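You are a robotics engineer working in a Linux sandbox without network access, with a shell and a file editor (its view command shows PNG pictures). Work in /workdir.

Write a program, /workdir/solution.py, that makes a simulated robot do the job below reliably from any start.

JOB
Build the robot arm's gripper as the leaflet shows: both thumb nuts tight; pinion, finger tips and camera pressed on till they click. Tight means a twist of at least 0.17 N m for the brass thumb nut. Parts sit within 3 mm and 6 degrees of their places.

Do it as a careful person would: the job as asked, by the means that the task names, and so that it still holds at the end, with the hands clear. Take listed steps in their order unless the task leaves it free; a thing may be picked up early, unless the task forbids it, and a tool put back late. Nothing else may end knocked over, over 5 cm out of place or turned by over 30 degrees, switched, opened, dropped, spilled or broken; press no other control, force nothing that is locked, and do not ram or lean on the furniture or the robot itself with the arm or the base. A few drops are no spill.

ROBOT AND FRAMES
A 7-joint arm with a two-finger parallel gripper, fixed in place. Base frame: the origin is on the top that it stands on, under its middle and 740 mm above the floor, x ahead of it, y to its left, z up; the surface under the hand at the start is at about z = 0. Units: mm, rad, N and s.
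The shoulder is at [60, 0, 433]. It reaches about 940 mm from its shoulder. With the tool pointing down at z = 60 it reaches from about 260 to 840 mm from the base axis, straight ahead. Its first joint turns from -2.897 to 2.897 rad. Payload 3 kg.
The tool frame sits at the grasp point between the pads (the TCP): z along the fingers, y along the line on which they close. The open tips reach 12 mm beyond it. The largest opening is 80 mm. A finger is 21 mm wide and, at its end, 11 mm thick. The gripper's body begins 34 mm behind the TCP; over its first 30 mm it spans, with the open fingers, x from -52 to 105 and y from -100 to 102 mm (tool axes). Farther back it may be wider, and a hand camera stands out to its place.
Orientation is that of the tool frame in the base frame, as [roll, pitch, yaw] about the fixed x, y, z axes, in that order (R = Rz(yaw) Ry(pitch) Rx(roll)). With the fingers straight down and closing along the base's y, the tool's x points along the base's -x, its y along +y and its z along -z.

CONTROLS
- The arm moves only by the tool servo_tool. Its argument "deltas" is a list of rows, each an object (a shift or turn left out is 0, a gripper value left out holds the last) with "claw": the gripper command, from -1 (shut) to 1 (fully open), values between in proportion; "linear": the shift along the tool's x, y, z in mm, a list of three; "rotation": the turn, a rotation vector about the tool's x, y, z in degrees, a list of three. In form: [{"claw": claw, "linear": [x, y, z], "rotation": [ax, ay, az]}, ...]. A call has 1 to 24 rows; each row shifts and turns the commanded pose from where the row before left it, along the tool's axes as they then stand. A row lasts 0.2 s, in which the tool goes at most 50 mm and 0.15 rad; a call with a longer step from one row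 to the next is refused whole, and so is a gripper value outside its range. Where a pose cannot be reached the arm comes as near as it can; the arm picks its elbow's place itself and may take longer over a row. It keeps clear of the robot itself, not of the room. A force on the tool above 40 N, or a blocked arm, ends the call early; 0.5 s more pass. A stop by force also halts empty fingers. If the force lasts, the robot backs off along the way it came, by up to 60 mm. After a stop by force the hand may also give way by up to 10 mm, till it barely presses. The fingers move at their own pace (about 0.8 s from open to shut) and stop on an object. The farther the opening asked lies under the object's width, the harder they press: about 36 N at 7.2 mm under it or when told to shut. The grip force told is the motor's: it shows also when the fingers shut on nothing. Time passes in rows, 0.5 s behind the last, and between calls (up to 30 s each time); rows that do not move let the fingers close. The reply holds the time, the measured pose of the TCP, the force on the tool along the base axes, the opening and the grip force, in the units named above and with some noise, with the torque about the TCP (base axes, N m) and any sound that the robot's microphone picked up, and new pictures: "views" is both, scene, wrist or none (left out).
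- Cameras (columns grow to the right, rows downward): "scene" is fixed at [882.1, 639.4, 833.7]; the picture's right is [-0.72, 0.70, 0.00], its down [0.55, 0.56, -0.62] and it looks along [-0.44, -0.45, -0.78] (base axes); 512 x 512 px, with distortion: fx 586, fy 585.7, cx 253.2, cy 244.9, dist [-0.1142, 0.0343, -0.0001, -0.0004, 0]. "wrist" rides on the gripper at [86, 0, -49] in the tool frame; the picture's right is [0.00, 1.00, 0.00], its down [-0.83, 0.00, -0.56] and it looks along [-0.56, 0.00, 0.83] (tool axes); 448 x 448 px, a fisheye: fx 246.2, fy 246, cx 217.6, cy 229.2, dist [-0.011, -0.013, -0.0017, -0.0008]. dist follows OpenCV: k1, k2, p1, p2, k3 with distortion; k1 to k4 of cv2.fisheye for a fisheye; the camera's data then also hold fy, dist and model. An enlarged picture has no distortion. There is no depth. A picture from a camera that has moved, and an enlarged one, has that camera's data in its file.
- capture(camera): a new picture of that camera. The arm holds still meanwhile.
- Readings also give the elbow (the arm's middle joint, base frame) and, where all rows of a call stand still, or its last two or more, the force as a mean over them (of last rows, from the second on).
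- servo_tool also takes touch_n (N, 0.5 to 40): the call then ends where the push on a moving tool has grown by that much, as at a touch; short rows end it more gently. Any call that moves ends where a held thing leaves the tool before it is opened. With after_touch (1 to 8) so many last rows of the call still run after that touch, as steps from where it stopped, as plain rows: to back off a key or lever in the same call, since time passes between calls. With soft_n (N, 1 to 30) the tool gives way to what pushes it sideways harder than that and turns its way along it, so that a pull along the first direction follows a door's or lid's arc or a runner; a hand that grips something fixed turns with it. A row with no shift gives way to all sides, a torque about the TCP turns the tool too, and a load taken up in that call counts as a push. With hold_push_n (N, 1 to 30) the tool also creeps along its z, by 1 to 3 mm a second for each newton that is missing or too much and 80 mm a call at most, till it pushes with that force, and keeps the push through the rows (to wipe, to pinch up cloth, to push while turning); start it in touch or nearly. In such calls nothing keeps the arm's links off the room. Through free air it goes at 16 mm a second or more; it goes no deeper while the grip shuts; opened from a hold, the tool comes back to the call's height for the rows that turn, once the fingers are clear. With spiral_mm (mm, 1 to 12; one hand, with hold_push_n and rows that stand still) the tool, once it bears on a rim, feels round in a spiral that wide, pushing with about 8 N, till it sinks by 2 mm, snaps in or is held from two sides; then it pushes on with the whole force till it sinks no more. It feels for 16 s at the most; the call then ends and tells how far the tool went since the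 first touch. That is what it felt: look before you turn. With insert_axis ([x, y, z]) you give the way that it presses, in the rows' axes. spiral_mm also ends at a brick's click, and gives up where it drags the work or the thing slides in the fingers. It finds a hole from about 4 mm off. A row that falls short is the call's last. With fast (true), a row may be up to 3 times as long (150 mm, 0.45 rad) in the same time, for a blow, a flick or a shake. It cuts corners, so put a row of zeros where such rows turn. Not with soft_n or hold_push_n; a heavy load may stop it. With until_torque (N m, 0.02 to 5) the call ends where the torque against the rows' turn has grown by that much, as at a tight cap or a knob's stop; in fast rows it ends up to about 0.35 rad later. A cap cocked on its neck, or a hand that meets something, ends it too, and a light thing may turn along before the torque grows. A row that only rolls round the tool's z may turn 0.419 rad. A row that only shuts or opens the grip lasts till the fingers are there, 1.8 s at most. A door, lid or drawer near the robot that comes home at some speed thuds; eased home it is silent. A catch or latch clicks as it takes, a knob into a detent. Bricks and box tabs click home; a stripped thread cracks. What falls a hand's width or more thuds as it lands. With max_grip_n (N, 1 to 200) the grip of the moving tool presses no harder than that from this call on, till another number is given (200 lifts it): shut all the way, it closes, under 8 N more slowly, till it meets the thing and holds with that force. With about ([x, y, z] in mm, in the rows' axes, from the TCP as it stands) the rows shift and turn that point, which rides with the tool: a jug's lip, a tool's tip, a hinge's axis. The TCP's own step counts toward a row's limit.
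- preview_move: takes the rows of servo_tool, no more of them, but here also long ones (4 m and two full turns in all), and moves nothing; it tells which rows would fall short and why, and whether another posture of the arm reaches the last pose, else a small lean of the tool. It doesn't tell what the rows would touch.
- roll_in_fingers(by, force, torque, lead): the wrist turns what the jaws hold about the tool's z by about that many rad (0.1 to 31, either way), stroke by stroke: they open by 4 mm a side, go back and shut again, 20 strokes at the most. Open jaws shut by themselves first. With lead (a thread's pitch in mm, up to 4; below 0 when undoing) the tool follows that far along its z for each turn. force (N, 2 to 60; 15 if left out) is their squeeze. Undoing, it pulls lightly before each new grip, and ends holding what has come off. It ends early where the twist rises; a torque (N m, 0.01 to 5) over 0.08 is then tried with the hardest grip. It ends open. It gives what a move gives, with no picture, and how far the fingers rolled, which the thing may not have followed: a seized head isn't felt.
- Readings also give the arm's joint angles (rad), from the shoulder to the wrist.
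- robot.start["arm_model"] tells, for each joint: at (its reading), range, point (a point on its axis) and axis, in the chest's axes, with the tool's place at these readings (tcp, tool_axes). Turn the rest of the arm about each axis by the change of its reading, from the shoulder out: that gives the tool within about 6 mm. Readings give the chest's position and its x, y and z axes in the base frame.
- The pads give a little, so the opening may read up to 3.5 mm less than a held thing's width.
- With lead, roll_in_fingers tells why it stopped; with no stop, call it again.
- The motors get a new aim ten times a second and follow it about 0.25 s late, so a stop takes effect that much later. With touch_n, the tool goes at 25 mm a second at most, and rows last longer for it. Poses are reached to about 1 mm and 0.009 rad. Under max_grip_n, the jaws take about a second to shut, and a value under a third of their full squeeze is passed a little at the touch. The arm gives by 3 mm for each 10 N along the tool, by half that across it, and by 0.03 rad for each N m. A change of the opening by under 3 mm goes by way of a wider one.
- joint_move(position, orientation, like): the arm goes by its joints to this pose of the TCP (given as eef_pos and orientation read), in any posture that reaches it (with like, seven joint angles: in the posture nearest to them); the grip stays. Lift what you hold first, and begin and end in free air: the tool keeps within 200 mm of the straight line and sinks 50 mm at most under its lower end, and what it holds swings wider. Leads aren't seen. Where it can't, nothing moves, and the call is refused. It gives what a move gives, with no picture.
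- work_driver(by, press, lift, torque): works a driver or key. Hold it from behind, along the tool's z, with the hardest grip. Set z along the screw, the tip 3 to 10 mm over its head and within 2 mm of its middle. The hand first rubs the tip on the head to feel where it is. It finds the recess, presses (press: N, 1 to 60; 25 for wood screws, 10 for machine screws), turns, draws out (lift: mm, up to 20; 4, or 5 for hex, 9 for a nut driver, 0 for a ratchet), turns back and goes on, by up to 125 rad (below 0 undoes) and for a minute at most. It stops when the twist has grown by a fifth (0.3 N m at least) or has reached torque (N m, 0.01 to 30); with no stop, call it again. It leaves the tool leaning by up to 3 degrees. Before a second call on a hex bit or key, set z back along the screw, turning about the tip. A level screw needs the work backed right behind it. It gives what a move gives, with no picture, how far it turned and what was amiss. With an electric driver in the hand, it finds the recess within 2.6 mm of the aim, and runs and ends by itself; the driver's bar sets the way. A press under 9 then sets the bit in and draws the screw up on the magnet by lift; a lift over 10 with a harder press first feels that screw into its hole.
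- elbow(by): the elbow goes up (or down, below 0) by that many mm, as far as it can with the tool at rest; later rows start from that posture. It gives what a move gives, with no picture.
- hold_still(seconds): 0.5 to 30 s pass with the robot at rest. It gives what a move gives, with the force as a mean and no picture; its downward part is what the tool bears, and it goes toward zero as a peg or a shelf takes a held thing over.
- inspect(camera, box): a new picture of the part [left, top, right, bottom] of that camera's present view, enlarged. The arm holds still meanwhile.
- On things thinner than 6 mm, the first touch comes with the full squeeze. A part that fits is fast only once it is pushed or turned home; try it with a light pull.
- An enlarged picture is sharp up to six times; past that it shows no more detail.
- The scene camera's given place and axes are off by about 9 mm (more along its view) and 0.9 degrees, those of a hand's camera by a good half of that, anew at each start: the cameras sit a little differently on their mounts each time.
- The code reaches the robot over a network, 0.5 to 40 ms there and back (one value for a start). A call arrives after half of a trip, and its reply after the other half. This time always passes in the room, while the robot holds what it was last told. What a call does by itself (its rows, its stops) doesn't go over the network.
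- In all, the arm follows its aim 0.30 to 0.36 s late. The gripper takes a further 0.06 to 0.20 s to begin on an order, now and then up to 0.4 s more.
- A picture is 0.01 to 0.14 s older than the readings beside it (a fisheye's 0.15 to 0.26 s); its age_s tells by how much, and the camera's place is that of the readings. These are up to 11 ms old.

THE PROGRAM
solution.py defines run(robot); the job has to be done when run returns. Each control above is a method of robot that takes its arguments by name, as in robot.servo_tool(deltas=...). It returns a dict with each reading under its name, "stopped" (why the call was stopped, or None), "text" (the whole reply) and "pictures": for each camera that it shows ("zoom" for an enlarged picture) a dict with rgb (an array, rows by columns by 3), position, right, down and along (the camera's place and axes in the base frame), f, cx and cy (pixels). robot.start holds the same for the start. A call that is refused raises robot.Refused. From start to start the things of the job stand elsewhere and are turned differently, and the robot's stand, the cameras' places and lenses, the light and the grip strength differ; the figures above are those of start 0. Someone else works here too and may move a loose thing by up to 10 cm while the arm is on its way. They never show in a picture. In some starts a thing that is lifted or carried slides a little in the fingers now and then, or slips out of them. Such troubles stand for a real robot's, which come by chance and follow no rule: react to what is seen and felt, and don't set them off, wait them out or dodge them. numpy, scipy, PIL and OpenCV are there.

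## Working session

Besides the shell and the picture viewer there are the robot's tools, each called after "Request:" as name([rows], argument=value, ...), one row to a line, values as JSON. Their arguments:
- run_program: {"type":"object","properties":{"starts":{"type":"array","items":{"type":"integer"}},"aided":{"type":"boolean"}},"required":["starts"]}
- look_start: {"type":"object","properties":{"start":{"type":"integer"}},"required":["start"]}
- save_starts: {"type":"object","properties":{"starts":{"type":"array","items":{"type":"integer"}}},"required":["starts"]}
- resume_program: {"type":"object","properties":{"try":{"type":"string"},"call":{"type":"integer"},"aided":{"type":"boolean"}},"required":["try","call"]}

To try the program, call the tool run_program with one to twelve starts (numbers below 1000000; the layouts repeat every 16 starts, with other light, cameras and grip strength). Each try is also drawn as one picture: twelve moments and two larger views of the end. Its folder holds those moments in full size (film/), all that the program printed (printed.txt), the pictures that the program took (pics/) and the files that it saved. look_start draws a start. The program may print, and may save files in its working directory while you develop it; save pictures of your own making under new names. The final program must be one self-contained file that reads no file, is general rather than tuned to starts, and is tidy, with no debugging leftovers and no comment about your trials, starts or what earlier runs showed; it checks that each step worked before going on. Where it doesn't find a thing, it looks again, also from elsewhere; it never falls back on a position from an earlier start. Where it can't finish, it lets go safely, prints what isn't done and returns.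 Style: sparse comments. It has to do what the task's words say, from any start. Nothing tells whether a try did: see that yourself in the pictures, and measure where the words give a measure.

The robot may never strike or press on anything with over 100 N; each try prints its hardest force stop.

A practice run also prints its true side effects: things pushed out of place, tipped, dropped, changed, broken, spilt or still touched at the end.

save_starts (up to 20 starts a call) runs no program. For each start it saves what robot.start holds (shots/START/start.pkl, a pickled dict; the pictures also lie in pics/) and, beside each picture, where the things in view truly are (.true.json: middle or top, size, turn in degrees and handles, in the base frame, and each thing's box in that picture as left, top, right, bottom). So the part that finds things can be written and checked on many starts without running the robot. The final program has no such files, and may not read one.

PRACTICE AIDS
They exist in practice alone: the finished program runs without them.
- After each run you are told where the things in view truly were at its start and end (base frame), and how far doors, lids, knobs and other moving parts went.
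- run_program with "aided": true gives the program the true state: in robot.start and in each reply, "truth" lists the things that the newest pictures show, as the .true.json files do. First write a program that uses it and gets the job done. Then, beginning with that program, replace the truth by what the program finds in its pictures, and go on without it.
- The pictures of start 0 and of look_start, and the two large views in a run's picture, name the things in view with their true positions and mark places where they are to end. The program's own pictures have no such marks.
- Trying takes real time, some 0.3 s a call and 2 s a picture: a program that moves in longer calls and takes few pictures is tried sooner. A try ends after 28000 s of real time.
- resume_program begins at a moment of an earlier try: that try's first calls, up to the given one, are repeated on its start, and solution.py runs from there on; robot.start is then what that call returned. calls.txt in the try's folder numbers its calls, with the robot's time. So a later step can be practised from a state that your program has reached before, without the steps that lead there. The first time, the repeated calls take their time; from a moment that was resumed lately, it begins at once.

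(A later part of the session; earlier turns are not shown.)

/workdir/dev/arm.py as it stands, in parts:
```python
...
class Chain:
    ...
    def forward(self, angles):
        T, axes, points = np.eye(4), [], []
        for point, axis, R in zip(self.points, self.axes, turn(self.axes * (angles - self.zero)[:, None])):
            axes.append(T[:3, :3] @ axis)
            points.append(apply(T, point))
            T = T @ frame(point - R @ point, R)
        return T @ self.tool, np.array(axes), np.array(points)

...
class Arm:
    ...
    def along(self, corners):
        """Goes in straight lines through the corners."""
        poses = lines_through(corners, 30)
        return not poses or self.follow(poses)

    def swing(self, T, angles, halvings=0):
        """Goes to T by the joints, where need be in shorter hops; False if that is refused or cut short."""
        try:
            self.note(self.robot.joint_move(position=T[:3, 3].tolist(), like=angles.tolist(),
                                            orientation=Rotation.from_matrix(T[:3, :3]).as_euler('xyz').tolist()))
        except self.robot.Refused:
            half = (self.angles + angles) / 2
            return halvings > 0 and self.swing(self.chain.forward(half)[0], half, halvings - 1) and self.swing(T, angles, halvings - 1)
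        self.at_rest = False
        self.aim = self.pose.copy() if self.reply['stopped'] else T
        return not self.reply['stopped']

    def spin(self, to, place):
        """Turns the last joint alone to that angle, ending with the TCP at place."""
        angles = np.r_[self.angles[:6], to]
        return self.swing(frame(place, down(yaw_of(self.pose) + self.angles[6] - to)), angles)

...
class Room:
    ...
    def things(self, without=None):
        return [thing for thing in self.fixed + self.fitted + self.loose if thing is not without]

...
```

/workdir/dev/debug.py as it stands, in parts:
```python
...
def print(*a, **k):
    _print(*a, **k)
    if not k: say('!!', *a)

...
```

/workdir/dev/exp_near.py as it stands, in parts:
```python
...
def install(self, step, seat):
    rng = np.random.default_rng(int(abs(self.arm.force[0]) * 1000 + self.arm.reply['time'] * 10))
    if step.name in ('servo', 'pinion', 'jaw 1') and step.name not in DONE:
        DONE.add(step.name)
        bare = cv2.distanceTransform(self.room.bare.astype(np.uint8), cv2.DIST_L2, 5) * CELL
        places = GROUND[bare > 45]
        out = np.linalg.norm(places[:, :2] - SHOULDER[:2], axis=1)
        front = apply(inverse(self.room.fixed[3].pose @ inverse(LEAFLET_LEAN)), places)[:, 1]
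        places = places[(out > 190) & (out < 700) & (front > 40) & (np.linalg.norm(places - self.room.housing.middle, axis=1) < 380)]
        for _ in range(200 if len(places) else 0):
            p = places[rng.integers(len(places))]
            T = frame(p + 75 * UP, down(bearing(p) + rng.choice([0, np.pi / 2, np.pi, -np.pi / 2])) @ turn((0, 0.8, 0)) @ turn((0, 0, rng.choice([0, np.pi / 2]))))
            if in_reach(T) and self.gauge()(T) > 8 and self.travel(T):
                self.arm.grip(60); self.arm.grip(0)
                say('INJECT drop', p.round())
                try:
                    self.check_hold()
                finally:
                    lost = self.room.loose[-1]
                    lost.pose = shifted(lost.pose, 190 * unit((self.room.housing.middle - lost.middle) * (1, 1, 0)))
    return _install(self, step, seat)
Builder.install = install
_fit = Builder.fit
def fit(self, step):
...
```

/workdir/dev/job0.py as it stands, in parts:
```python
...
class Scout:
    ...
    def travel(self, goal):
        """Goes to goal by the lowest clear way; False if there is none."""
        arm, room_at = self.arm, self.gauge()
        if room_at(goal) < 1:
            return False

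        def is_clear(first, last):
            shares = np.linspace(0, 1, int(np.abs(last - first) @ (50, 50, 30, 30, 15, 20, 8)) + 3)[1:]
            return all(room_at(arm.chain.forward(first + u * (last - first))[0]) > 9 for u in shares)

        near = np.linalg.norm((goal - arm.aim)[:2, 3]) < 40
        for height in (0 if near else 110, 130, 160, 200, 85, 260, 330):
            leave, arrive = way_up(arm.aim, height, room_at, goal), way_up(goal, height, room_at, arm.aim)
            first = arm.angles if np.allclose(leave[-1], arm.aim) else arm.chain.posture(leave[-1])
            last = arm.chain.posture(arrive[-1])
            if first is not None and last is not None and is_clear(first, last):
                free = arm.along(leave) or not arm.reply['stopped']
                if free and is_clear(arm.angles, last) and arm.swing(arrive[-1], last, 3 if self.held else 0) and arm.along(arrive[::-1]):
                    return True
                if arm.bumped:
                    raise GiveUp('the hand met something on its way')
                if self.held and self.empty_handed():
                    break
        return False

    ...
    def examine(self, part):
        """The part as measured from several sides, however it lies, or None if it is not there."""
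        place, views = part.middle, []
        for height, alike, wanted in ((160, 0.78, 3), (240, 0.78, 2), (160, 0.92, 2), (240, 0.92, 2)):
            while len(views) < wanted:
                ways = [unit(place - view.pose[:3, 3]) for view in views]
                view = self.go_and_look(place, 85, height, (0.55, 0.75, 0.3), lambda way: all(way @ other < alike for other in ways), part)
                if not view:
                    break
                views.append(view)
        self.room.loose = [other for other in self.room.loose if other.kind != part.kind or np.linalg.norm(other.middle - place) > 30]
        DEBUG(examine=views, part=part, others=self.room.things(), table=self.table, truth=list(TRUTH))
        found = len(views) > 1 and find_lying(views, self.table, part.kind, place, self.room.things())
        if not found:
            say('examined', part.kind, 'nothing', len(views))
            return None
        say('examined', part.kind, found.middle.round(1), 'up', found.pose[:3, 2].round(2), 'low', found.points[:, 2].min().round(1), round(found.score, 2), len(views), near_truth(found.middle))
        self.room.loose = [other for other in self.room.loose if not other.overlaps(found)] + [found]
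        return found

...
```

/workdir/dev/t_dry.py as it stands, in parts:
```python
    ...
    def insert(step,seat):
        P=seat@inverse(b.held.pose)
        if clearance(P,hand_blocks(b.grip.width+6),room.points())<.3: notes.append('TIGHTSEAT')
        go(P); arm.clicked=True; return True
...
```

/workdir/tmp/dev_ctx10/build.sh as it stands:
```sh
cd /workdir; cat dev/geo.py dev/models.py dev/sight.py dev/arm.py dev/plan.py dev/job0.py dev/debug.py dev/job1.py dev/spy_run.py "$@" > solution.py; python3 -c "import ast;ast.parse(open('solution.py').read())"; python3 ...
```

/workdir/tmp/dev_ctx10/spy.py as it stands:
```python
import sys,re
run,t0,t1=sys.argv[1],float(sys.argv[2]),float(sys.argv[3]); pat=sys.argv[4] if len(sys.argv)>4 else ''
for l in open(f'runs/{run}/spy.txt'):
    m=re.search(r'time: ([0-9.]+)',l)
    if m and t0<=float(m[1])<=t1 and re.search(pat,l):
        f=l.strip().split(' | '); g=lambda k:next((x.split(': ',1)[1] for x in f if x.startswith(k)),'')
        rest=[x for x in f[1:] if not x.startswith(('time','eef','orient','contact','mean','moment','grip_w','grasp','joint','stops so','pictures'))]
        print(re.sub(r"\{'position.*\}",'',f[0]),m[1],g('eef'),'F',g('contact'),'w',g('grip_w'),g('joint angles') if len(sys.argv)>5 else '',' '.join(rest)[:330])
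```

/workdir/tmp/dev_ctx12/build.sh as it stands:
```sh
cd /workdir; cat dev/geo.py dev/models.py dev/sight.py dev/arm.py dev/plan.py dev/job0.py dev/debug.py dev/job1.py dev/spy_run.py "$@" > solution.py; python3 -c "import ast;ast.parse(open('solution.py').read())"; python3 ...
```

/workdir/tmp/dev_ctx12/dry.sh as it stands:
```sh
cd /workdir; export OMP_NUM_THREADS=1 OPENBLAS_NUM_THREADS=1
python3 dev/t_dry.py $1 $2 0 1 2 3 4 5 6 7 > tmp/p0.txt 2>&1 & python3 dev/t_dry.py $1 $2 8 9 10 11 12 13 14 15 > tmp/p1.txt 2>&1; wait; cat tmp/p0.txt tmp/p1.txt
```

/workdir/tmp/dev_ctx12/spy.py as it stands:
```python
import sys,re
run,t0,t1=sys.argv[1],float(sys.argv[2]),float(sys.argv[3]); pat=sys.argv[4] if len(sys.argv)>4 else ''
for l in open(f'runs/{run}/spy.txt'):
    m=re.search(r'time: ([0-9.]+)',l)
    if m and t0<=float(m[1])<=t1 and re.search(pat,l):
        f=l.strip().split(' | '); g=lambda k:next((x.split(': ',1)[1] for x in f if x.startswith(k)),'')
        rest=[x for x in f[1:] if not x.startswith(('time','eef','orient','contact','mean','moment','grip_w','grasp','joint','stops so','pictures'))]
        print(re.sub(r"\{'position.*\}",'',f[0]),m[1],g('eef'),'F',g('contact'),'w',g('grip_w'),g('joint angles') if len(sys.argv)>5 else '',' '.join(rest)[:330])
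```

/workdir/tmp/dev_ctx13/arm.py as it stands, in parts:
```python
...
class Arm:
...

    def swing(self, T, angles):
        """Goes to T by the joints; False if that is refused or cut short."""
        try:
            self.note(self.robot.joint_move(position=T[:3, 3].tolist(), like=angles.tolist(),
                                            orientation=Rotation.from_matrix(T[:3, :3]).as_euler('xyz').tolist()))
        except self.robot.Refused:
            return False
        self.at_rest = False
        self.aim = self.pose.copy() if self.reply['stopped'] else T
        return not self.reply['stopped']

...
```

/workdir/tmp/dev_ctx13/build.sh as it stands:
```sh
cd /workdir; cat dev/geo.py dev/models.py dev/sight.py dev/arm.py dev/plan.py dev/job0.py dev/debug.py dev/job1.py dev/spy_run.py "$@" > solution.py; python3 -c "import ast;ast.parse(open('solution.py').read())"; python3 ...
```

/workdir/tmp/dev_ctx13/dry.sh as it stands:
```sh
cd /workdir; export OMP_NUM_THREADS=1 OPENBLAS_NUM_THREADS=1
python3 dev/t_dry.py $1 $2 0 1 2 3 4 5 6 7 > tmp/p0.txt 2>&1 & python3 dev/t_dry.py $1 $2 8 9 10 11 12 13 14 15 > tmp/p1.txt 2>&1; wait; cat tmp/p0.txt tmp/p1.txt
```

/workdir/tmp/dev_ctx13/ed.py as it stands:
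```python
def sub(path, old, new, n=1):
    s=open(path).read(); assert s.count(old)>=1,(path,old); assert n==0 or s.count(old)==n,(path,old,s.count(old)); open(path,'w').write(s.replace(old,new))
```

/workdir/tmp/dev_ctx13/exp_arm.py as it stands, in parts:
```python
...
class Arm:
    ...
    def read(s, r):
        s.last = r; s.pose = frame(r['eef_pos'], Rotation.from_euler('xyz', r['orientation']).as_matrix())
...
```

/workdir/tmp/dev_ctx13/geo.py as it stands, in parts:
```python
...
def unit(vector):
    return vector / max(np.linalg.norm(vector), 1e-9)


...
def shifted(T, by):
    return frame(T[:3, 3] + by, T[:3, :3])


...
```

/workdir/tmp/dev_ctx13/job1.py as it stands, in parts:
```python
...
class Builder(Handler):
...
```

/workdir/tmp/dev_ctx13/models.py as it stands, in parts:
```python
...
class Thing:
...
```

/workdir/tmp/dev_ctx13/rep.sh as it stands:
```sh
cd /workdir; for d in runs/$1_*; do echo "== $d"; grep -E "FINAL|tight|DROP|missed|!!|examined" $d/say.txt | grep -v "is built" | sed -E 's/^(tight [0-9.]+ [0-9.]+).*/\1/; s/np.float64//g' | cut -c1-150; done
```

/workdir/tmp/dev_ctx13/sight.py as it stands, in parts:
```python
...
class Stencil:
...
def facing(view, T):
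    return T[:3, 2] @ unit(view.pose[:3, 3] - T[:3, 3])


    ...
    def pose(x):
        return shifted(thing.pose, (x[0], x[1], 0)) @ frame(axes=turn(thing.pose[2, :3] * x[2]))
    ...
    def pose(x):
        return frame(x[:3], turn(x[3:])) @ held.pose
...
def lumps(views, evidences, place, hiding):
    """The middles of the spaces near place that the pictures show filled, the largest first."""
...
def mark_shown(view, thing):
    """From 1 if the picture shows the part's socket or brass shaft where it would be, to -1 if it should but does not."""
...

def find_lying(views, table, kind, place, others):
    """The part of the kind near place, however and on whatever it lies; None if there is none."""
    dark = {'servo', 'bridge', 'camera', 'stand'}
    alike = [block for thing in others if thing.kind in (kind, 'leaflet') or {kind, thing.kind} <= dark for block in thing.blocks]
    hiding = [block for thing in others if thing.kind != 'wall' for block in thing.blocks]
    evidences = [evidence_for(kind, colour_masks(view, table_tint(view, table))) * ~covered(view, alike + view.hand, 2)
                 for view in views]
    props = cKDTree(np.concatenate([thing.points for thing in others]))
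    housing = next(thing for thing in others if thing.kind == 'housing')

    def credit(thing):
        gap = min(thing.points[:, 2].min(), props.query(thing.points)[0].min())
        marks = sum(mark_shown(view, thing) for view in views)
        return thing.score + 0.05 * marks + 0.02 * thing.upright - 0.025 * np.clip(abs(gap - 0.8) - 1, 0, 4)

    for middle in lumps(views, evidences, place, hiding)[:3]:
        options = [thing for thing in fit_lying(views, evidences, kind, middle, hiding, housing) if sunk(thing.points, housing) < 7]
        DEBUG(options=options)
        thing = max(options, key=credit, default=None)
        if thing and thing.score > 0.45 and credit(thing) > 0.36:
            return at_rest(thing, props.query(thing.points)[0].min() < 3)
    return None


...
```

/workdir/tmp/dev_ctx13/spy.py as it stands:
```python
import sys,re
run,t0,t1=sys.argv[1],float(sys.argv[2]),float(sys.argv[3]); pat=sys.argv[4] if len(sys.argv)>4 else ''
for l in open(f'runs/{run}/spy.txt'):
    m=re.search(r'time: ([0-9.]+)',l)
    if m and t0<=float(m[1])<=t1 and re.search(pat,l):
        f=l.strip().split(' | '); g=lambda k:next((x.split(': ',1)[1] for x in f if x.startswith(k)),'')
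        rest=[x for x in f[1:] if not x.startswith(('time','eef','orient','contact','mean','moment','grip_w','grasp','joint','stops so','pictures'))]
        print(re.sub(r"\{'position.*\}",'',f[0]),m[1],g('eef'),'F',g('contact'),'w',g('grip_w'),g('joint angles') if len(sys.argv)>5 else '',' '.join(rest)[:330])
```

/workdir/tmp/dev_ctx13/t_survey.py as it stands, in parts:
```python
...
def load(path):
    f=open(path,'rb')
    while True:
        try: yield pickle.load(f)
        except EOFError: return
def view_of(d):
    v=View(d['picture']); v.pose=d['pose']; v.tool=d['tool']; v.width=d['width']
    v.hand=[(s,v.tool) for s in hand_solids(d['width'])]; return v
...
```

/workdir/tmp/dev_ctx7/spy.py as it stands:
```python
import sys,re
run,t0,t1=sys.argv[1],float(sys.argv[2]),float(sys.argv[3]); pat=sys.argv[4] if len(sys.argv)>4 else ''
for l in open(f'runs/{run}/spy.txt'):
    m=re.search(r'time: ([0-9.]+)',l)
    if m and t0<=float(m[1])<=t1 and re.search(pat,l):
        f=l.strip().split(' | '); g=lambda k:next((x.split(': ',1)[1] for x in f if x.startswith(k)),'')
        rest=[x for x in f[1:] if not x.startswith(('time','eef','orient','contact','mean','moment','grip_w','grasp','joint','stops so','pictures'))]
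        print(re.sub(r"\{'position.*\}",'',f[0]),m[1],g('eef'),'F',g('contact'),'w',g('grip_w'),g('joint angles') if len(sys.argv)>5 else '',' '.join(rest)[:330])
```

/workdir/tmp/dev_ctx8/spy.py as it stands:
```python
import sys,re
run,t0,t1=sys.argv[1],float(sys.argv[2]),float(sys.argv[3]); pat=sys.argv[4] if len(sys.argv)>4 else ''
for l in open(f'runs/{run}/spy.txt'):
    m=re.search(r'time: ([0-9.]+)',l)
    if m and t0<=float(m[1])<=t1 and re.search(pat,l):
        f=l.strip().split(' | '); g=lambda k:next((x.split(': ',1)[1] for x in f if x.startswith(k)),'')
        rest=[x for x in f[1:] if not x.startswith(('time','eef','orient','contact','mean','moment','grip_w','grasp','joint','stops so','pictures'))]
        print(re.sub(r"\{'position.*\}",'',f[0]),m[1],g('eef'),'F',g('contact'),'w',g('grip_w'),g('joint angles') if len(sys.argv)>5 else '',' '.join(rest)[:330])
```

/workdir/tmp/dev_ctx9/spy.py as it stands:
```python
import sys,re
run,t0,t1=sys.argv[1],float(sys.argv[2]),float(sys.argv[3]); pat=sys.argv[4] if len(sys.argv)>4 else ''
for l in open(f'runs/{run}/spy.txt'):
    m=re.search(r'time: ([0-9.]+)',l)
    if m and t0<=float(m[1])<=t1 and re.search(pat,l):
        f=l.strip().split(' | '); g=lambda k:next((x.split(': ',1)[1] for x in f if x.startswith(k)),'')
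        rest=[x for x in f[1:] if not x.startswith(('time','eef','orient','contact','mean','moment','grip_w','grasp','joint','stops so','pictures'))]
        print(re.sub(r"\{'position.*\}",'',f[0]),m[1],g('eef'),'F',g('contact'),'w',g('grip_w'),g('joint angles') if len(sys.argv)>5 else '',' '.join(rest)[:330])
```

```bash
cd /workdir && tail -14 runs/074_start535/say.txt | cut -c1-220; python3 dev/spy.py 074_start535 385 420 "" j | cut -c1-300; echo; sed -n '/== pinion/,/== jaw/p' runs/074_start530/say.txt | sed 's/np.float64//g' | grep -E "^(shift|examined|set down)" | uniq | cut -c1-190
```

```text
held [-0.5  0.  -0.4] [-0.1 -0.1  0. ] 1.0 w 34.1 35.3 ('true', array([-0.1,  0. ,  0.1]), 0)
slide [ 0. -0.  0.] [ 0. -0.  0.] 0.0 1.0 1.0 ('true', array([-0.5,  0.4,  0.9]), 0) 
in 371.3 [ 0.1 -0.8 66.7] F [0.6 0.2 0.1] w 34.1 stopped in row 5: the force on the tool changed by
pressed, left 0.3 373.2 [ 0.3 -1.  60.7] F [0.1 0.7 2.1] w 34.1 heard: snap
let go 376.1 [-0.6 -1.6 59.6] F [0.1 0.6 1. ] w 41.3
seated [-0.2 -0.8] -0.001 0.99 [(array([-0.3, -0.3, 52.5]), 45.0, 0)]
== jaw 1 379.5
located jaw [470.1 245.9] -49 0.8 0.91
close [-0.2  0.4] 0.0 0.98
down 393.4 [  -6.6 -134.1   38.1] F [-0.6  0.4  0.3] w 29.9
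held [-1.   0.  -1.1] [ 0.2 -0.   0. ] 0.96 w 14.8 16.0 ('true', array([-0.5,  0.5, -0.6]), 0)
!! Stopped: the hand met something on its way.
set down 409.7 [ 133.5 -118.3   38.2] F [0.  0.1 0.4] w 14.8 stopped in row 12: the force on the tool changed b
!! Not fitted: jaw 1, jaw 2, bridge plate, thumb nut 1, thumb nut 2, finger tip 1, finger tip 2, camera.
255 joint_move  rows=0 385.3 [484.9, 211.3, 112.7] F [0.2, -0.7, 0.1] w 29.9 [0.464, 0.48, -0.002, 2.431, 0.014, 0.23, -1.84] 
256 servo_tool {} rows=1 386.1 [484.3, 210.7, 88.5] F [0.1, -0.1, 0.3] w 29.9 [0.459, 0.553, 0.002, 2.41, 0.007, 0.18, -1.84] 
257 hold_still {'seconds': 0.5} rows=0 387.1 [484.5, 210.9, 88.1] F [1.1, 1.0, 0.3] w 29.9 [0.459, 0.555, 0.002, 2.409, 0.007, 0.178, -1.84] 
259 servo_tool {'touch_n': 6} rows=4 388.6 [485.4, 212.7, 72.8] F [-0.5, 0.2, 0.6] w 29.9 [0.459, 0.602, 0.003, 2.384, 0.003, 0.154, -1.834] 
260 servo_tool {} rows=3 389.9 [485.4, 212.6, 72.9] F [-0.3, 0.9, 0.2] w 29.9 [0.459, 0.602, 0.003, 2.384, 0.003, 0.154, -1.834] 
261 servo_tool {} rows=3 391.1 [485.0, 211.9, 73.9] F [-0.5, -0.4, 1.0] w 29.9 [0.457, 0.599, 0.003, 2.388, 0.003, 0.155, -1.836] 
262 servo_tool {'touch_n': 5} rows=8 393.4 [486.2, 212.0, 37.6] F [-0.6, 0.4, 0.3] w 29.9 [0.454, 0.71, 0.005, 2.334, -0.007, 0.098, -1.829] 
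263 servo_tool {'max_grip_n': 200} rows=1 394.6 [486.2, 212.0, 37.4] F [-0.1, 0.6, -0.1] w 14.8 [0.454, 0.71, 0.005, 2.334, -0.007, 0.098, -1.829] 
264 hold_still {'seconds': 0.5} rows=0 395.6 [486.2, 212.0, 37.4] F [-0.4, -0.4, 0.9] w 14.8 [0.454, 0.71, 0.005, 2.334, -0.007, 0.098, -1.829] 
266 servo_tool {} rows=3 397.0 [485.2, 212.5, 57.4] F [1.5, -1.9, -0.4] w 14.8 [0.461, 0.649, 0.002, 2.365, -0.01, 0.126, -1.819] 
267 servo_tool {} rows=3 398.5 [484.7, 211.9, 116.5] F [0.0, 0.9, -0.6] w 14.8 [0.442, 0.469, 0.017, 2.435, -0.023, 0.237, -1.815] 
268 joint_move  rows=0 402.2 [514.1, 250.4, 85.2] F [0.9, -0.7, -0.3] w 14.8 [1.271, 0.81, -0.695, 2.335, -0.527, -0.045, 0.192] stopped: the force on the tool passed its limit at 40 N (the readings are from after the stop); the commanded pose is now the measured one
269 servo_tool {} rows=2 403.4 [514.6, 249.7, 120.3] F [0.1, -0.1, 0.5] w 14.8 [1.295, 0.7, -0.73, 2.379, -0.546, 0.012, 0.157] 
270 joint_move  rows=0 405.7 [574.1, 322.4, 110.2] F [0.1, -0.2, -0.5] w 14.8 [0.543, 0.709, 0.016, 1.951, -0.017, 0.483, -0.553] 
271 servo_tool {} rows=2 406.7 [575.2, 322.3, 63.7] F [-0.6, 0.3, -1.2] w 14.8 [0.541, 0.822, 0.016, 1.897, -0.024, 0.422, -0.55] 
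272 servo_tool {'touch_n': 3} rows=14 409.7 [574.0, 322.3, 37.7] F [0.0, 0.1, 0.4] w 14.8 [0.541, 0.887, 0.017, 1.868, -0.028, 0.387, -0.546] stopped in row 12: the force on the tool changed by as much as was asked; the commanded pose now lies on the row's line, as far along as the tool got
273 servo_tool {} rows=2 410.8 [574.0, 322.2, 37.8] F [-0.1, -0.3, 0.7] w 14.8 [0.541, 0.885, 0.017, 1.868, -0.028, 0.387, -0.546] 
274 servo_tool {} rows=1 411.6 [574.0, 322.2, 37.8] F [-0.1, -0.5, 0.6] w 14.8 [0.541, 0.885, 0.017, 1.868, -0.028, 0.387, -0.546] 
275 servo_tool {'max_grip_n': 200} rows=1 412.7 [574.0, 322.2, 37.7] F [0.3, -0.7, 0.7] w 28.0 [0.541, 0.887, 0.017, 1.868, -0.028, 0.387, -0.546] 
276 servo_tool {} rows=4 414.1 [574.1, 320.6, 87.6] F [0.0, 1.5, -1.0] w 28.0 [0.532, 0.761, 0.023, 1.934, -0.03, 0.447, -0.546] 
277 joint_move  rows=0 415.5 [574.2, 322.1, 219.8] F [0.1, -0.6, 1.1] w 28.0 [0.548, 0.469, 0.01, 2.005, -0.003, 0.667, -0.562] 

examined pinion nothing 3
examined pinion [490.8 456.1   5.1] up [-0. -0. -1.] low 0.0 0.9 3 [('pinion', [491.0, 456.0, 6.0], 116.0, 180)]
shift pinion ((2.24), 'lean', (0.5), 'left', (1.74))
set down 377.5 [347.9 100.1  18.7] F [ 0.3 -0.7  1.7] w 34.7 stopped in row 13: the force on the tool changed b
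examined pinion [275.9 -71.3  17.9] up [0.19 0.98 0.  ] low 0.0 0.9 2 [('pinion', [276.0, -71.0, 18.0], -9.0, 90)]
shift pinion ((0.73), 'lean', (0.9), 'left', (0.22))
set down 429.4 [278.1  69.   17.6] F [0.7 0.  0.5] w 32.0 stopped in row 13: the force on the tool changed b
examined pinion [300.1  26.7   5.1] up [ 0.  0. -1.] low 0.0 0.86 2 [('pinion', [300.0, 27.0, 6.0], 36.0, 180)]
shift pinion ((2.24), 'lean', (0.5), 'left', (1.74))
set down 481.4 [365.2 119.3  19.9] F [0.6 1.2 1.1] w 34.7 stopped in row 13: the force on the tool changed b
examined pinion [276.2 -96.8  17.9] up [ 0.25  0.97 -0.  ] low 0.0 0.9 2 [('pinion', [276.0, -97.0, 18.0], -16.0, 90)]
shift pinion ((0.73), 'lean', (0.9), 'left', (0.22))
set down 527.0 [272.7  71.   17.2] F [ 0.6  0.1 -0.5] w 32.0 stopped in row 13: the force on the tool changed b
examined pinion [300.1  25.9   7.2] up [ 0.1   0.07 -0.99] low 0.0 0.86 2 [('pinion', [300.0, 26.0, 6.0], 38.0, 180)]
shift pinion ((2.13), 'lean', (0.5), 'left', (1.63))
shift pinion ((2.26), 'lean', (0.7), 'left', (1.78))
shift pinion ((2.3), 'lean', (0.3), 'left', (1.83))
shift pinion ((2.36), 'lean', (0.51), 'left', (1.69))
set down 591.8 [363.  118.1  20.9] F [-0.6 -0.7  1.1] w 34.5 stopped in row 12: the force on the tool changed b
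examined pinion [276.2 -97.7  17.9] up [ 0.24  0.97 -0.01] low 0.0 0.88 2 [('pinion', [276.0, -98.0, 18.0], -15.0, 90)]
shift pinion ((0.58), 'lean', (0.9), 'left', (0.13))
set down 642.6 [164.3  55.   18.7] F [ 0.2  0.5 -0.2] w 34.5 stopped in row 13: the force on the tool changed b
examined pinion [375.1 101.2   5.1] up [-0. -0. -1.] low 0.0 0.9 3 [('pinion', [375.0, 101.0, 7.0], 166.0, 174)]
shift pinion ((2.45), 'lean', (0.7), 'left', (1.89))
set down 702.2 [-159.7  -38.    23.2] F [0.7 0.6 0.2] w 34.4 stopped in row 13: the force on the tool changed b
examined pinion [555.6 402.1   5.1] up [-0. -0. -1.] low 0.0 0.9 3 [('pinion', [556.0, 402.0, 6.0], 115.0, 180)]
shift pinion ((2.24), 'lean', (0.5), 'left', (1.74))
set down 769.5 [365.3 118.8  18.8] F [-0.1 -0.1  0.8] w 34.7 stopped in row 13: the force on the tool changed b
examined pinion [275.9 -96.8  17.9] up [ 0.23  0.97 -0.01] low 0.0 0.9 2 [('pinion', [276.0, -97.0, 18.0], 166.0, 90)]
shift pinion ((0.58), 'lean', (0.9), 'left', (0.13))
set down 817.0 [216.5 -33.8  18.6] F [-0.1 -0.8  0.9] w 34.6 stopped in row 13: the force on the tool changed b
examined pinion [275.8 124.9   5.1] up [-0.  0. -1.] low 0.0 0.91 2 [('pinion', [275.0, 125.0, 7.0], -116.0, 173)]
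shift pinion ((2.24), 'lean', (0.5), 'left', (1.74))
set down 870.8 [366.2 118.6  19.7] F [-0.4  0.2  0.5] w 34.7 stopped in row 14: the force on the tool changed b
examined pinion [275.1 -97.4  17.9] up [ 0.22  0.98 -0.  ] low 0.0 0.89 2 [('pinion', [275.0, -97.0, 18.0], 167.0, 90)]
shift pinion ((0.73), 'lean', (0.9), 'left', (0.22))
set down 920.3 [-117.4 -106.2   17.7] F [ 0.7  0.5 -0.2] w 31.9 stopped in row 14: the force on the tool changed b
examined pinion [451.  424.4   5.1] up [ 0.  0. -1.] low 0.0 0.91 3 [('pinion', [451.0, 424.0, 6.0], -143.0, 180)]
shift pinion ((2.24), 'lean', (0.5), 'left', (1.74))
set down 989.3 [331.8 117.7  18.8] F [-0.1 -0.9  1.8] w 34.7 stopped in row 13: the force on the tool changed b
examined pinion [300.5 -72.2  17.9] up [ 0.09  1.   -0.  ] low 0.0 0.88 2 [('pinion', [301.0, -72.0, 18.0], 175.0, 90)]
shift pinion ((0.73), 'lean', (0.9), 'left', (0.22))
set down 1035.3 [-59.  122.7  18.1] F [ 0.2 -0.1  0.3] w 32.1 stopped in row 13: the force on the tool changed b
examined pinion [575.3 224.1   5.1] up [ 0.  0. -1.] low 0.0 0.9 3 [('pinion', [575.0, 224.0, 6.0], -91.0, 180)]
shift pinion ((2.24), 'lean', (0.5), 'left', (1.74))
set down 1098.0 [331.1 117.   19.1] F [ 0.   0.4 -0.1] w 34.9 stopped in row 13: the force on the tool changed b
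examined pinion [300.5 -72.   17.9] up [-0.08 -1.    0.  ] low 0.0 0.89 2 [('pinion', [301.0, -72.0, 18.0], 176.0, 90)]
shift pinion ((0.68), 'lean', (0.4), 'left', (0.27))
set down 1144.3 [-220.   137.1   20.4] F [0.  0.6 1. ] w 31.7 stopped in row 13: the force on the tool changed b
examined pinion [699.8 326.9   5.1] up [0. 0. 1.] low 0.0 0.88 3 [('pinion', [700.0, 327.0, 6.0], -47.0, 0)]
```

View /workdir/runs/074_start535/film.png

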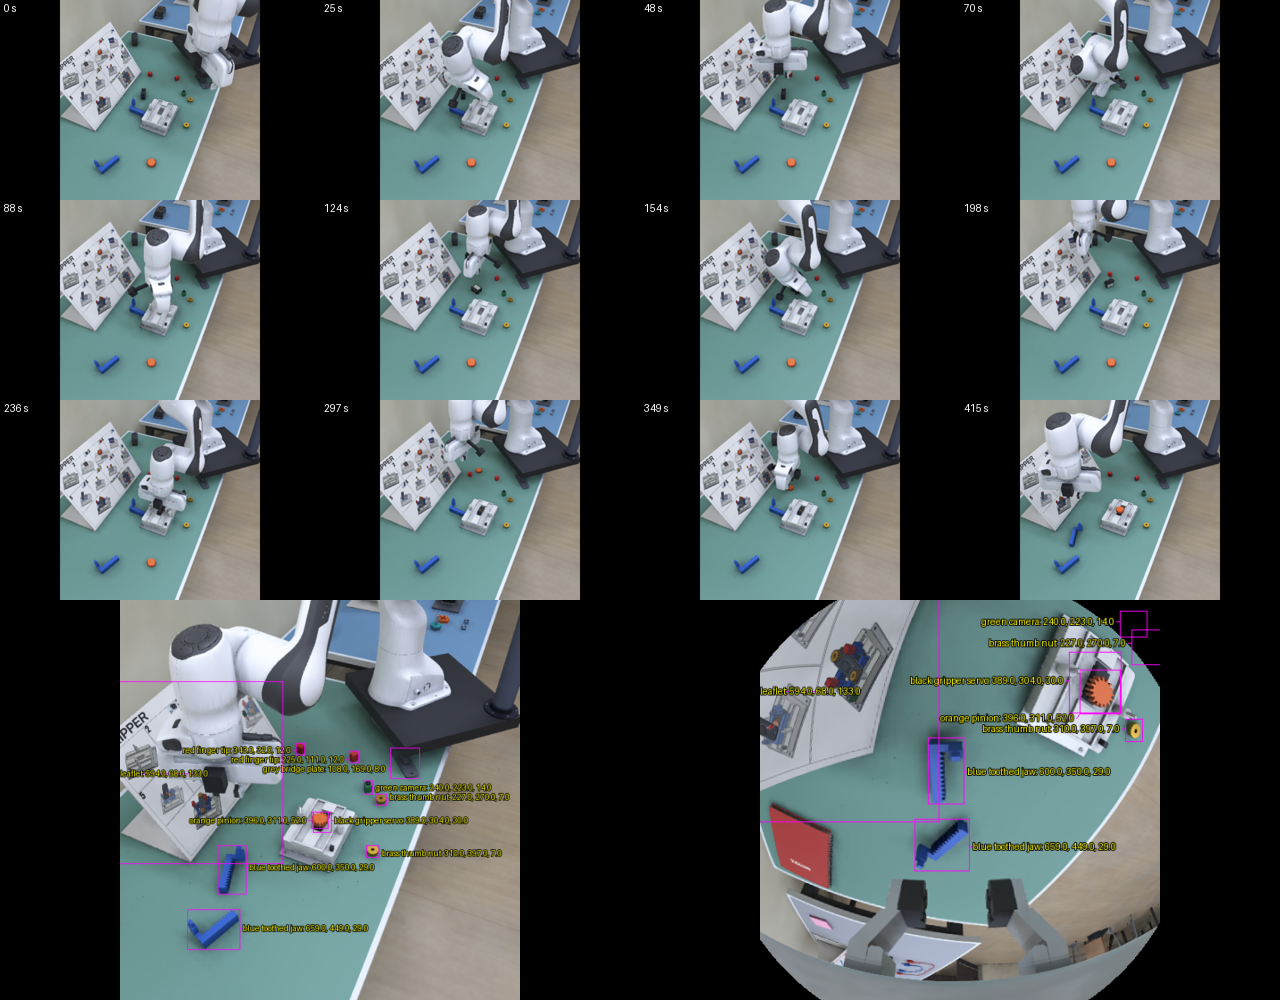

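```bash
cd /workdir && grep "^268 " runs/074_start535/spy.txt | cut -c1-700; cat > tmp/chk.py <<'EOF'
# joint moves: end posture against the one asked, and duration against the joint distance
import re,glob,numpy as np,sys
np.set_printoptions(precision=2,suppress=True,linewidth=200)
rows=[]
for f in sorted(glob.glob('runs/06[2-7]_*/spy.txt')+glob.glob('runs/07[34]_*/spy.txt')):
    prev=None
    for l in open(f):
        m=re.search(r'joint angles: \[(.*?)\]',l); t=re.search(r'time: ([0-9.]+)',l)
        if not m: continue
        a=np.array(eval('['+m[1]+']')); t=float(t[1]); w=float(re.search(r'grasp_force: ([0-9.]+)',l)[1])
        if ' joint_move ' in l and prev:
            like=np.array(eval(re.search(r"'like': (\[.*?\])",l)[1]))
            rows.append((f.split('/')[1],t,np.abs(a-like).max(),np.abs(like-prev[0]).max(),t-prev[1],w,a-like,'stopped' in l))
        prev=(a,t)
print(len(rows))
for r in sorted(rows,key=lambda r:-r[2])[:25]: print(r[0],r[1],round(r[2],2),round(r[3],2),round(r[4],1),r[5],r[6],r[7])
EOF
python3 tmp/chk.py
```

```text
268 joint_move {'position': [555.0, 285.0, 111.0], 'like': [1.1866433133298242, 0.837586606555178, -0.5089131321512865, 1.9369535547460468, -0.5907081050705701, 0.7635949811810223, 0.761226582760899], 'orientation': [-2.3415926535897933, -2.220446049250313e-16, -2.619189221873264]} rows=0 | time: 402.2 | eef_pos: [514.1, 250.4, 85.2] | orientation: [-2.656, -0.005, -2.016] | contact_force: [0.9, -0.7, -0.3] | moment: [0.01, 0.05, -0.05] | grip_width: 14.8 | grasp_force: 32.8 | joint angles: [1.271, 0.81, -0.695, 2.335, -0.527, -0.045, 0.192] | stops so far: 1, the hardest at 40 N | stopped: the force on the tool passed its limit at 40 N (the readings are from after the stop); the commanded p
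6676
073_start525 206.2 4.56 4.57 1.2 29.2 [-0.29 -0.12 -0.    0.24  0.03 -0.12  4.56] True
065_start407 626.9 4.41 4.41 0.8 21.7 [ 0.37  0.02 -0.01 -0.03  0.04  0.02  4.41] True
063_start373 498.9 3.56 3.56 0.8 18.6 [ 0.38 -0.12  0.01  0.31  0.04 -0.19  3.56] True
063_start373 586.4 3.04 3.07 1.2 18.7 [ 0.22  0.36  0.14 -0.29 -0.01  0.13  3.04] True
065_start403 87.1 3.03 3.03 1.0 28.1 [ 0.23  0.28 -0.   -0.49  0.01  0.22  3.03] True
063_start373 215.5 2.96 2.96 0.8 17.6 [ 0.12  0.42 -0.03 -0.79  0.04  0.36  2.96] True
063_start378 193.4 2.89 2.89 1.0 24.6 [-0.32  0.62 -0.01 -1.14  0.01  0.52  2.89] True
062_start367 100.2 2.14 2.14 0.9 17.2 [ 1.07 -0.04 -0.69  0.18 -0.93  0.01  2.14] True
065_start400 63.5 1.96 1.96 0.7 29.8 [ 0.16  0.24  0.   -0.5  -0.01  0.27  1.96] True
062_start366 63.7 1.76 2.83 2.6 15.5 [ 0.05  0.26 -0.   -0.48  0.01  0.22 -1.76] True
067_start502 684.2 1.51 1.51 0.8 32.3 [ 0.3  -0.35 -0.3   0.57 -0.38 -0.89 -1.51] True
064_start392 391.0 1.21 4.29 4.8 24.9 [ 0.04  0.01  0.01 -0.02 -0.01  0.01  1.21] True
074_start543 736.2 1.15 1.15 1.0 27.4 [-1.15 -0.02  0.54 -0.25  0.63 -0.16 -0.13] True
074_start537 177.4 1.12 2.85 3.2 33.5 [-0.43 -0.19  0.39  0.12  0.6  -0.1   1.12] True
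074_start535 402.2 0.81 2.58 3.7 32.8 [ 0.08 -0.03 -0.19  0.4   0.06 -0.81 -0.57] True
067_start502 650.5 0.74 0.74 0.8 32.6 [-0.1   0.36  0.03 -0.74 -0.04  0.39  0.63] True
064_start395 536.5 0.65 0.65 0.9 21.1 [ 0.65 -0.15 -0.01  0.41 -0.11 -0.26  0.23] True
063_start374 277.9 0.65 0.68 1.0 24.5 [ 0.18  0.32  0.   -0.65 -0.    0.32 -0.39] True
063_start373 715.4 0.6 0.6 0.8 16.7 [-0.4   0.16  0.   -0.37  0.01  0.21  0.6 ] True
064_start386 318.5 0.54 2.83 3.8 24.9 [-0.01  0.05  0.   -0.11  0.    0.05  0.54] True
073_start502 348.7 0.45 1.48 2.3 29.4 [ 0.1  -0.04  0.03  0.06  0.08 -0.13  0.45] True
065_start407 181.3 0.39 0.4 0.9 23.6 [ 0.05  0.19 -0.01 -0.39  0.02  0.21  0.03] True
073_start525 841.7 0.33 4.8 8.1 0.1 [ 0.01  0.01  0.08 -0.03  0.33  0.01 -0.24] False
064_start389 815.2 0.32 0.58 1.9 0.2 [ 0.32  0.   -0.32 -0.    0.03  0.   -0.02] False
074_start534 213.7 0.32 0.8 2.1 0.0 [-0.06  0.    0.14 -0.01  0.32  0.   -0.25] False
```

```bash
cd /workdir && cat > tmp/e.py <<'EOF'
import sys; sys.path.insert(0,'dev')
from ed import sub
sub('dev/arm.py', '''    def swing(self, T, angles, halvings=0):
        """Goes to T by the joints, where need be in shorter hops; False if that is refused or cut short."""''', '''    def swing(self, T, angles):
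        """Goes to T by the joints; False if that is refused or cut short."""''')
sub('dev/arm.py', '''        except self.robot.Refused:
            half = (self.angles + angles) / 2
            return halvings > 0 and self.swing(self.chain.forward(half)[0], half, halvings - 1) and self.swing(T, angles, halvings - 1)
        self.at_rest = False''', '''        except self.robot.Refused:
            return False
        self.at_rest = False''')
sub('dev/arm.py', '''    def spin(self, to, place):''', '''    def swing_loaded(self, T, angles):
        """Swings in hops that tilt the load little, since joint_move leaves the direct way to keep it level."""
        for hop in np.linspace(self.angles, angles, 21)[1:-1]:
            P = self.chain.forward(hop)[0]
            if P[2, :3] @ self.aim[2, :3] < np.cos(0.3) and not self.swing(P, hop):
                return False
        return self.swing(T, angles)

    def spin(self, to, place):''')
sub('dev/job0.py', '''                if free and is_clear(arm.angles, last) and arm.swing(arrive[-1], last, 3 if self.held else 0) and arm.along(arrive[::-1]):''',
 '''                if free and is_clear(arm.angles, last) and swing(arrive[-1], last) and arm.along(arrive[::-1]):''')
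sub('dev/job0.py', '''        near = np.linalg.norm((goal - arm.aim)[:2, 3]) < 40
''', '''        near = np.linalg.norm((goal - arm.aim)[:2, 3]) < 40
        swing = arm.swing_loaded if self.held else arm.swing
''')
sub('dev/job0.py', 'find_lying(views, self.table, part.kind, place, self.room.things())', 'find_lying(views, self.table, part, self.room.things())')
sub('dev/sight.py', '''def find_lying(views, table, kind, place, others):
    """The part of the kind near place, however and on whatever it lies; None if there is none."""
    dark = {'servo', 'bridge', 'camera', 'stand'}
''', '''def find_lying(views, table, guess, others):
    """A part like the guess and near it, however and on whatever it lies; None if there is none."""
    kind, dark = guess.kind, {'servo', 'bridge', 'camera', 'stand'}
''')
sub('dev/sight.py', '''        return thing.score + 0.05 * marks + 0.02 * thing.upright - 0.025 * np.clip(abs(gap - 0.8) - 1, 0, 4)

    for middle in lumps(views, evidences, place, hiding)[:3]:''', '''        foreseen = thing.on_side and thing.pose[:3, 2] @ guess.pose[:3, 2] > 0.5
        return thing.score + 0.05 * marks + 0.02 * thing.upright + 0.03 * foreseen - 0.025 * np.clip(abs(gap - 0.8) - 1, 0, 4)

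    for middle in lumps(views, evidences, guess.middle, hiding)[:3]:''')
EOF
python3 tmp/e.py && cat > tmp/t530.py <<'EOF'
import sys
sys.argv, args = sys.argv[:1], sys.argv[1:]
exec(open('dev/t_survey.py').read().split("if __name__")[0])
OPT=[]
DEBUG = lambda **k: OPT.append(k['options'])
for d in load('runs/074_start530/log.pkl'):
    if 'examine' in d and d['part'][0]=='pinion' and len(d['examine'])==2:
        views=[view_of(v) for v in d['examine']]; g=Thing(*d['part'])
        if abs(g.pose[2,2])>.5: continue
        f=find_lying(views,d['table'],g,[Thing(*t) for t in d['others']])
        print('guess',g.middle.round(),g.pose[:3,2],'found',f.middle.round(),f.pose[:3,2],[(round(o.score,3),o.pose[:3,2].round(1).tolist(),round(sum(mark_shown(v,o) for v in views),1),[round(facing(v,o.pose),2) for v in views]) for o in sorted(OPT[-1],key=lambda o:-o.score)[:3]],flush=True)
EOF
python3 tmp/t530.py | sed 's/np.float[0-9]*//g'; cat >> tmp/chk.py <<'EOF'
R=[r for r in rows if not r[7] and r[3]>0.3]
d=np.array([r[3] for r in R]); t=np.array([r[4] for r in R])
for lo,hi in((.3,1),(1,2),(2,3),(3,4),(4,6)):
    m=(d>lo)&(d<=hi); print(lo,hi,m.sum(),np.percentile(t[m]/d[m],[1,50,90,99,100]))
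EOF
python3 tmp/chk.py | tail -5
```

```text
guess [275. -75.  19.] [-0.2 -1.  -0.2] found [276. -71.  18.] [-0.2 -1.  -0. ] [((0.898), [0.2, 1.0, 0.0], 0.0, [(-0.27), (0.14)]), ((0.898), [0.2, 1.0, 0.0], 0.0, [(-0.27), (0.15)]), ((0.897), [-0.2, -1.0, -0.0], 0.0, [(0.33), (-0.09)])]
guess [ 275. -100.   19.] [-0.3 -0.9 -0.2] found [276. -97.  18.] [-0.3 -1.   0. ] [((0.895), [0.3, 1.0, -0.0], 0.0, [(-0.13), (0.3)]), ((0.887), [0.3, 1.0, -0.0], 0.0, [(-0.14), (0.29)]), ((0.882), [0.3, 1.0, -0.0], 0.0, [(-0.14), (0.29)])]
guess [ 275. -100.   18.] [-0.2 -1.  -0.1] found [276. -98.  18.] [-0.2 -1.   0. ] [((0.893), [-0.2, -1.0, 0.0], 0.0, [(0.21), (-0.22)]), ((0.884), [-0.2, -1.0, 0.0], 0.0, [(0.22), (-0.22)]), ((0.883), [-0.2, -1.0, 0.0], 0.0, [(0.21), (-0.23)])]
guess [ 275. -100.   19.] [-0.2 -1.  -0.2] found [276. -97.  18.] [-0.2 -1.   0. ] [((0.904), [0.2, 1.0, -0.0], 0.0, [(-0.14), (0.3)]), ((0.899), [-0.2, -1.0, 0.0], 0.0, [(0.21), (-0.23)]), ((0.888), [0.2, 1.0, -0.0], 0.0, [(-0.14), (0.3)])]
guess [ 275. -100.   19.] [-0.2 -1.  -0.2] found [275. -97.  18.] [-0.2 -1.   0. ] [((0.894), [0.2, 1.0, -0.0], 0.0, [(-0.15), (0.3)]), ((0.89), [0.2, 1.0, -0.0], 0.0, [(-0.14), (0.3)]), ((0.885), [-0.2, -1.0, 0.0], 0.0, [(0.21), (-0.23)])]
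guess [300. -75.  19.] [-0.1 -1.  -0.2] found [300. -72.  18.] [-0.1 -1.   0. ] [((0.878), [0.1, 1.0, -0.0], 0.0, [(-0.2), (-0.23)]), ((0.878), [-0.1, -1.0, 0.0], 0.0, [(0.26), (0.3)]), ((0.875), [-0.1, -1.0, 0.0], 0.0, [(0.27), (0.3)])]
guess [300. -75.  19.] [-0.1 -1.  -0.2] found [301. -72.  18.] [-0.1 -1.   0. ] [((0.893), [-0.1, -1.0, 0.0], 0.0, [(0.27), (0.31)]), ((0.89), [0.1, 1.0, -0.0], 0.0, [(-0.2), (-0.24)]), ((0.881), [0.1, 1.0, -0.0], 0.0, [(-0.2), (-0.25)])]
0.3 1 1748 [ 2.28  3.41  4.94  7.81 64.77]
1 2 1005 [ 1.77  1.99  2.5   3.37 14.81]
2 3 418 [1.65 1.77 1.88 2.22 2.88]
3 4 193 [1.57 1.63 1.7  2.01 2.18]
4 6 1654 [1.48 1.51 1.53 1.62 1.69]
```

```bash
cd /workdir && python3 - <<'EOF'
s=open('dev/exp_near.py').read()
s=s[:s.index('_fit = Builder.fit')]
s=s.replace("('servo', 'pinion', 'jaw 1')","('pinion', 'jaw 2', 'thumb nut 1', 'finger tip 2', 'camera')")
s=s.replace("lost.pose = shifted(lost.pose, 190 * unit((self.room.housing.middle - lost.middle) * (1, 1, 0)))","lost.pose = shifted(lost.pose, 190 * (rng.random() < 0.4) * unit((self.room.housing.middle - lost.middle) * (1, 1, 0)))")
s=s.replace("rng.choice([0, np.pi / 2, np.pi, -np.pi / 2])","rng.choice([0, np.pi])")
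open('dev/exp_near2.py','w').write(s)
EOF
sh dev/dry.sh 0.4 7 | cut -c1-100 && sh dev/build.sh dev/exp_near2.py
```

```text
0 7 ok 9 g15 ser pin* pin jaw jaw bri* bri nut* nut nut tip tip cam* cam
1 7 ok 8 g15 ser pin jaw jaw bri nut* nut* nut nut tip tip cam
2 7 ok 5 g15 ser* ser pin jaw jaw bri nut nut tip tip cam
3 7 ok 6 g15 ser* ser pin jaw jaw* jaw bri* bri nut nut tip tip* tip cam
4 7 ok 8 g15 ser pin* pin jaw jaw bri nut nut tip* tip tip* tip cam
5 7 ok 11 g15 tip* ser pin jaw jaw bri* bri nut nut tip tip cam* cam
6 7 ok 9 g15 ser* ser pin jaw jaw* jaw bri nut nut tip* tip tip cam
7 7 ok 9 g15 ser* ser pin jaw jaw* jaw bri* bri nut nut tip* tip tip cam
8 7 ok 9 g15 ser* ser pin jaw jaw* jaw bri* bri nut* nut nut tip tip cam* cam
9 7 ok 5 g15 ser pin jaw jaw bri nut nut tip tip cam
10 7 ok 8 g15 ser pin jaw jaw bri* bri nut nut tip tip* tip cam* cam
11 7 ok 7 g15 ser pin jaw* jaw jaw* jaw bri* bri nut* nut nut tip tip cam
12 7 ok 7 g15 ser pin jaw jaw bri* bri nut nut tip* tip tip cam
13 7 ok 9 g15 ser pin jaw* jaw jaw* jaw bri nut* nut nut* nut tip* tip tip cam
14 7 ok 7 g15 ser pin jaw* jaw jaw bri* bri nut nut tip tip cam
15 7 ok 13 g15 ser pin jaw jaw* jaw bri nut* nut nut* nut tip* tip x* x* x* x* x* tip* tip cam
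```

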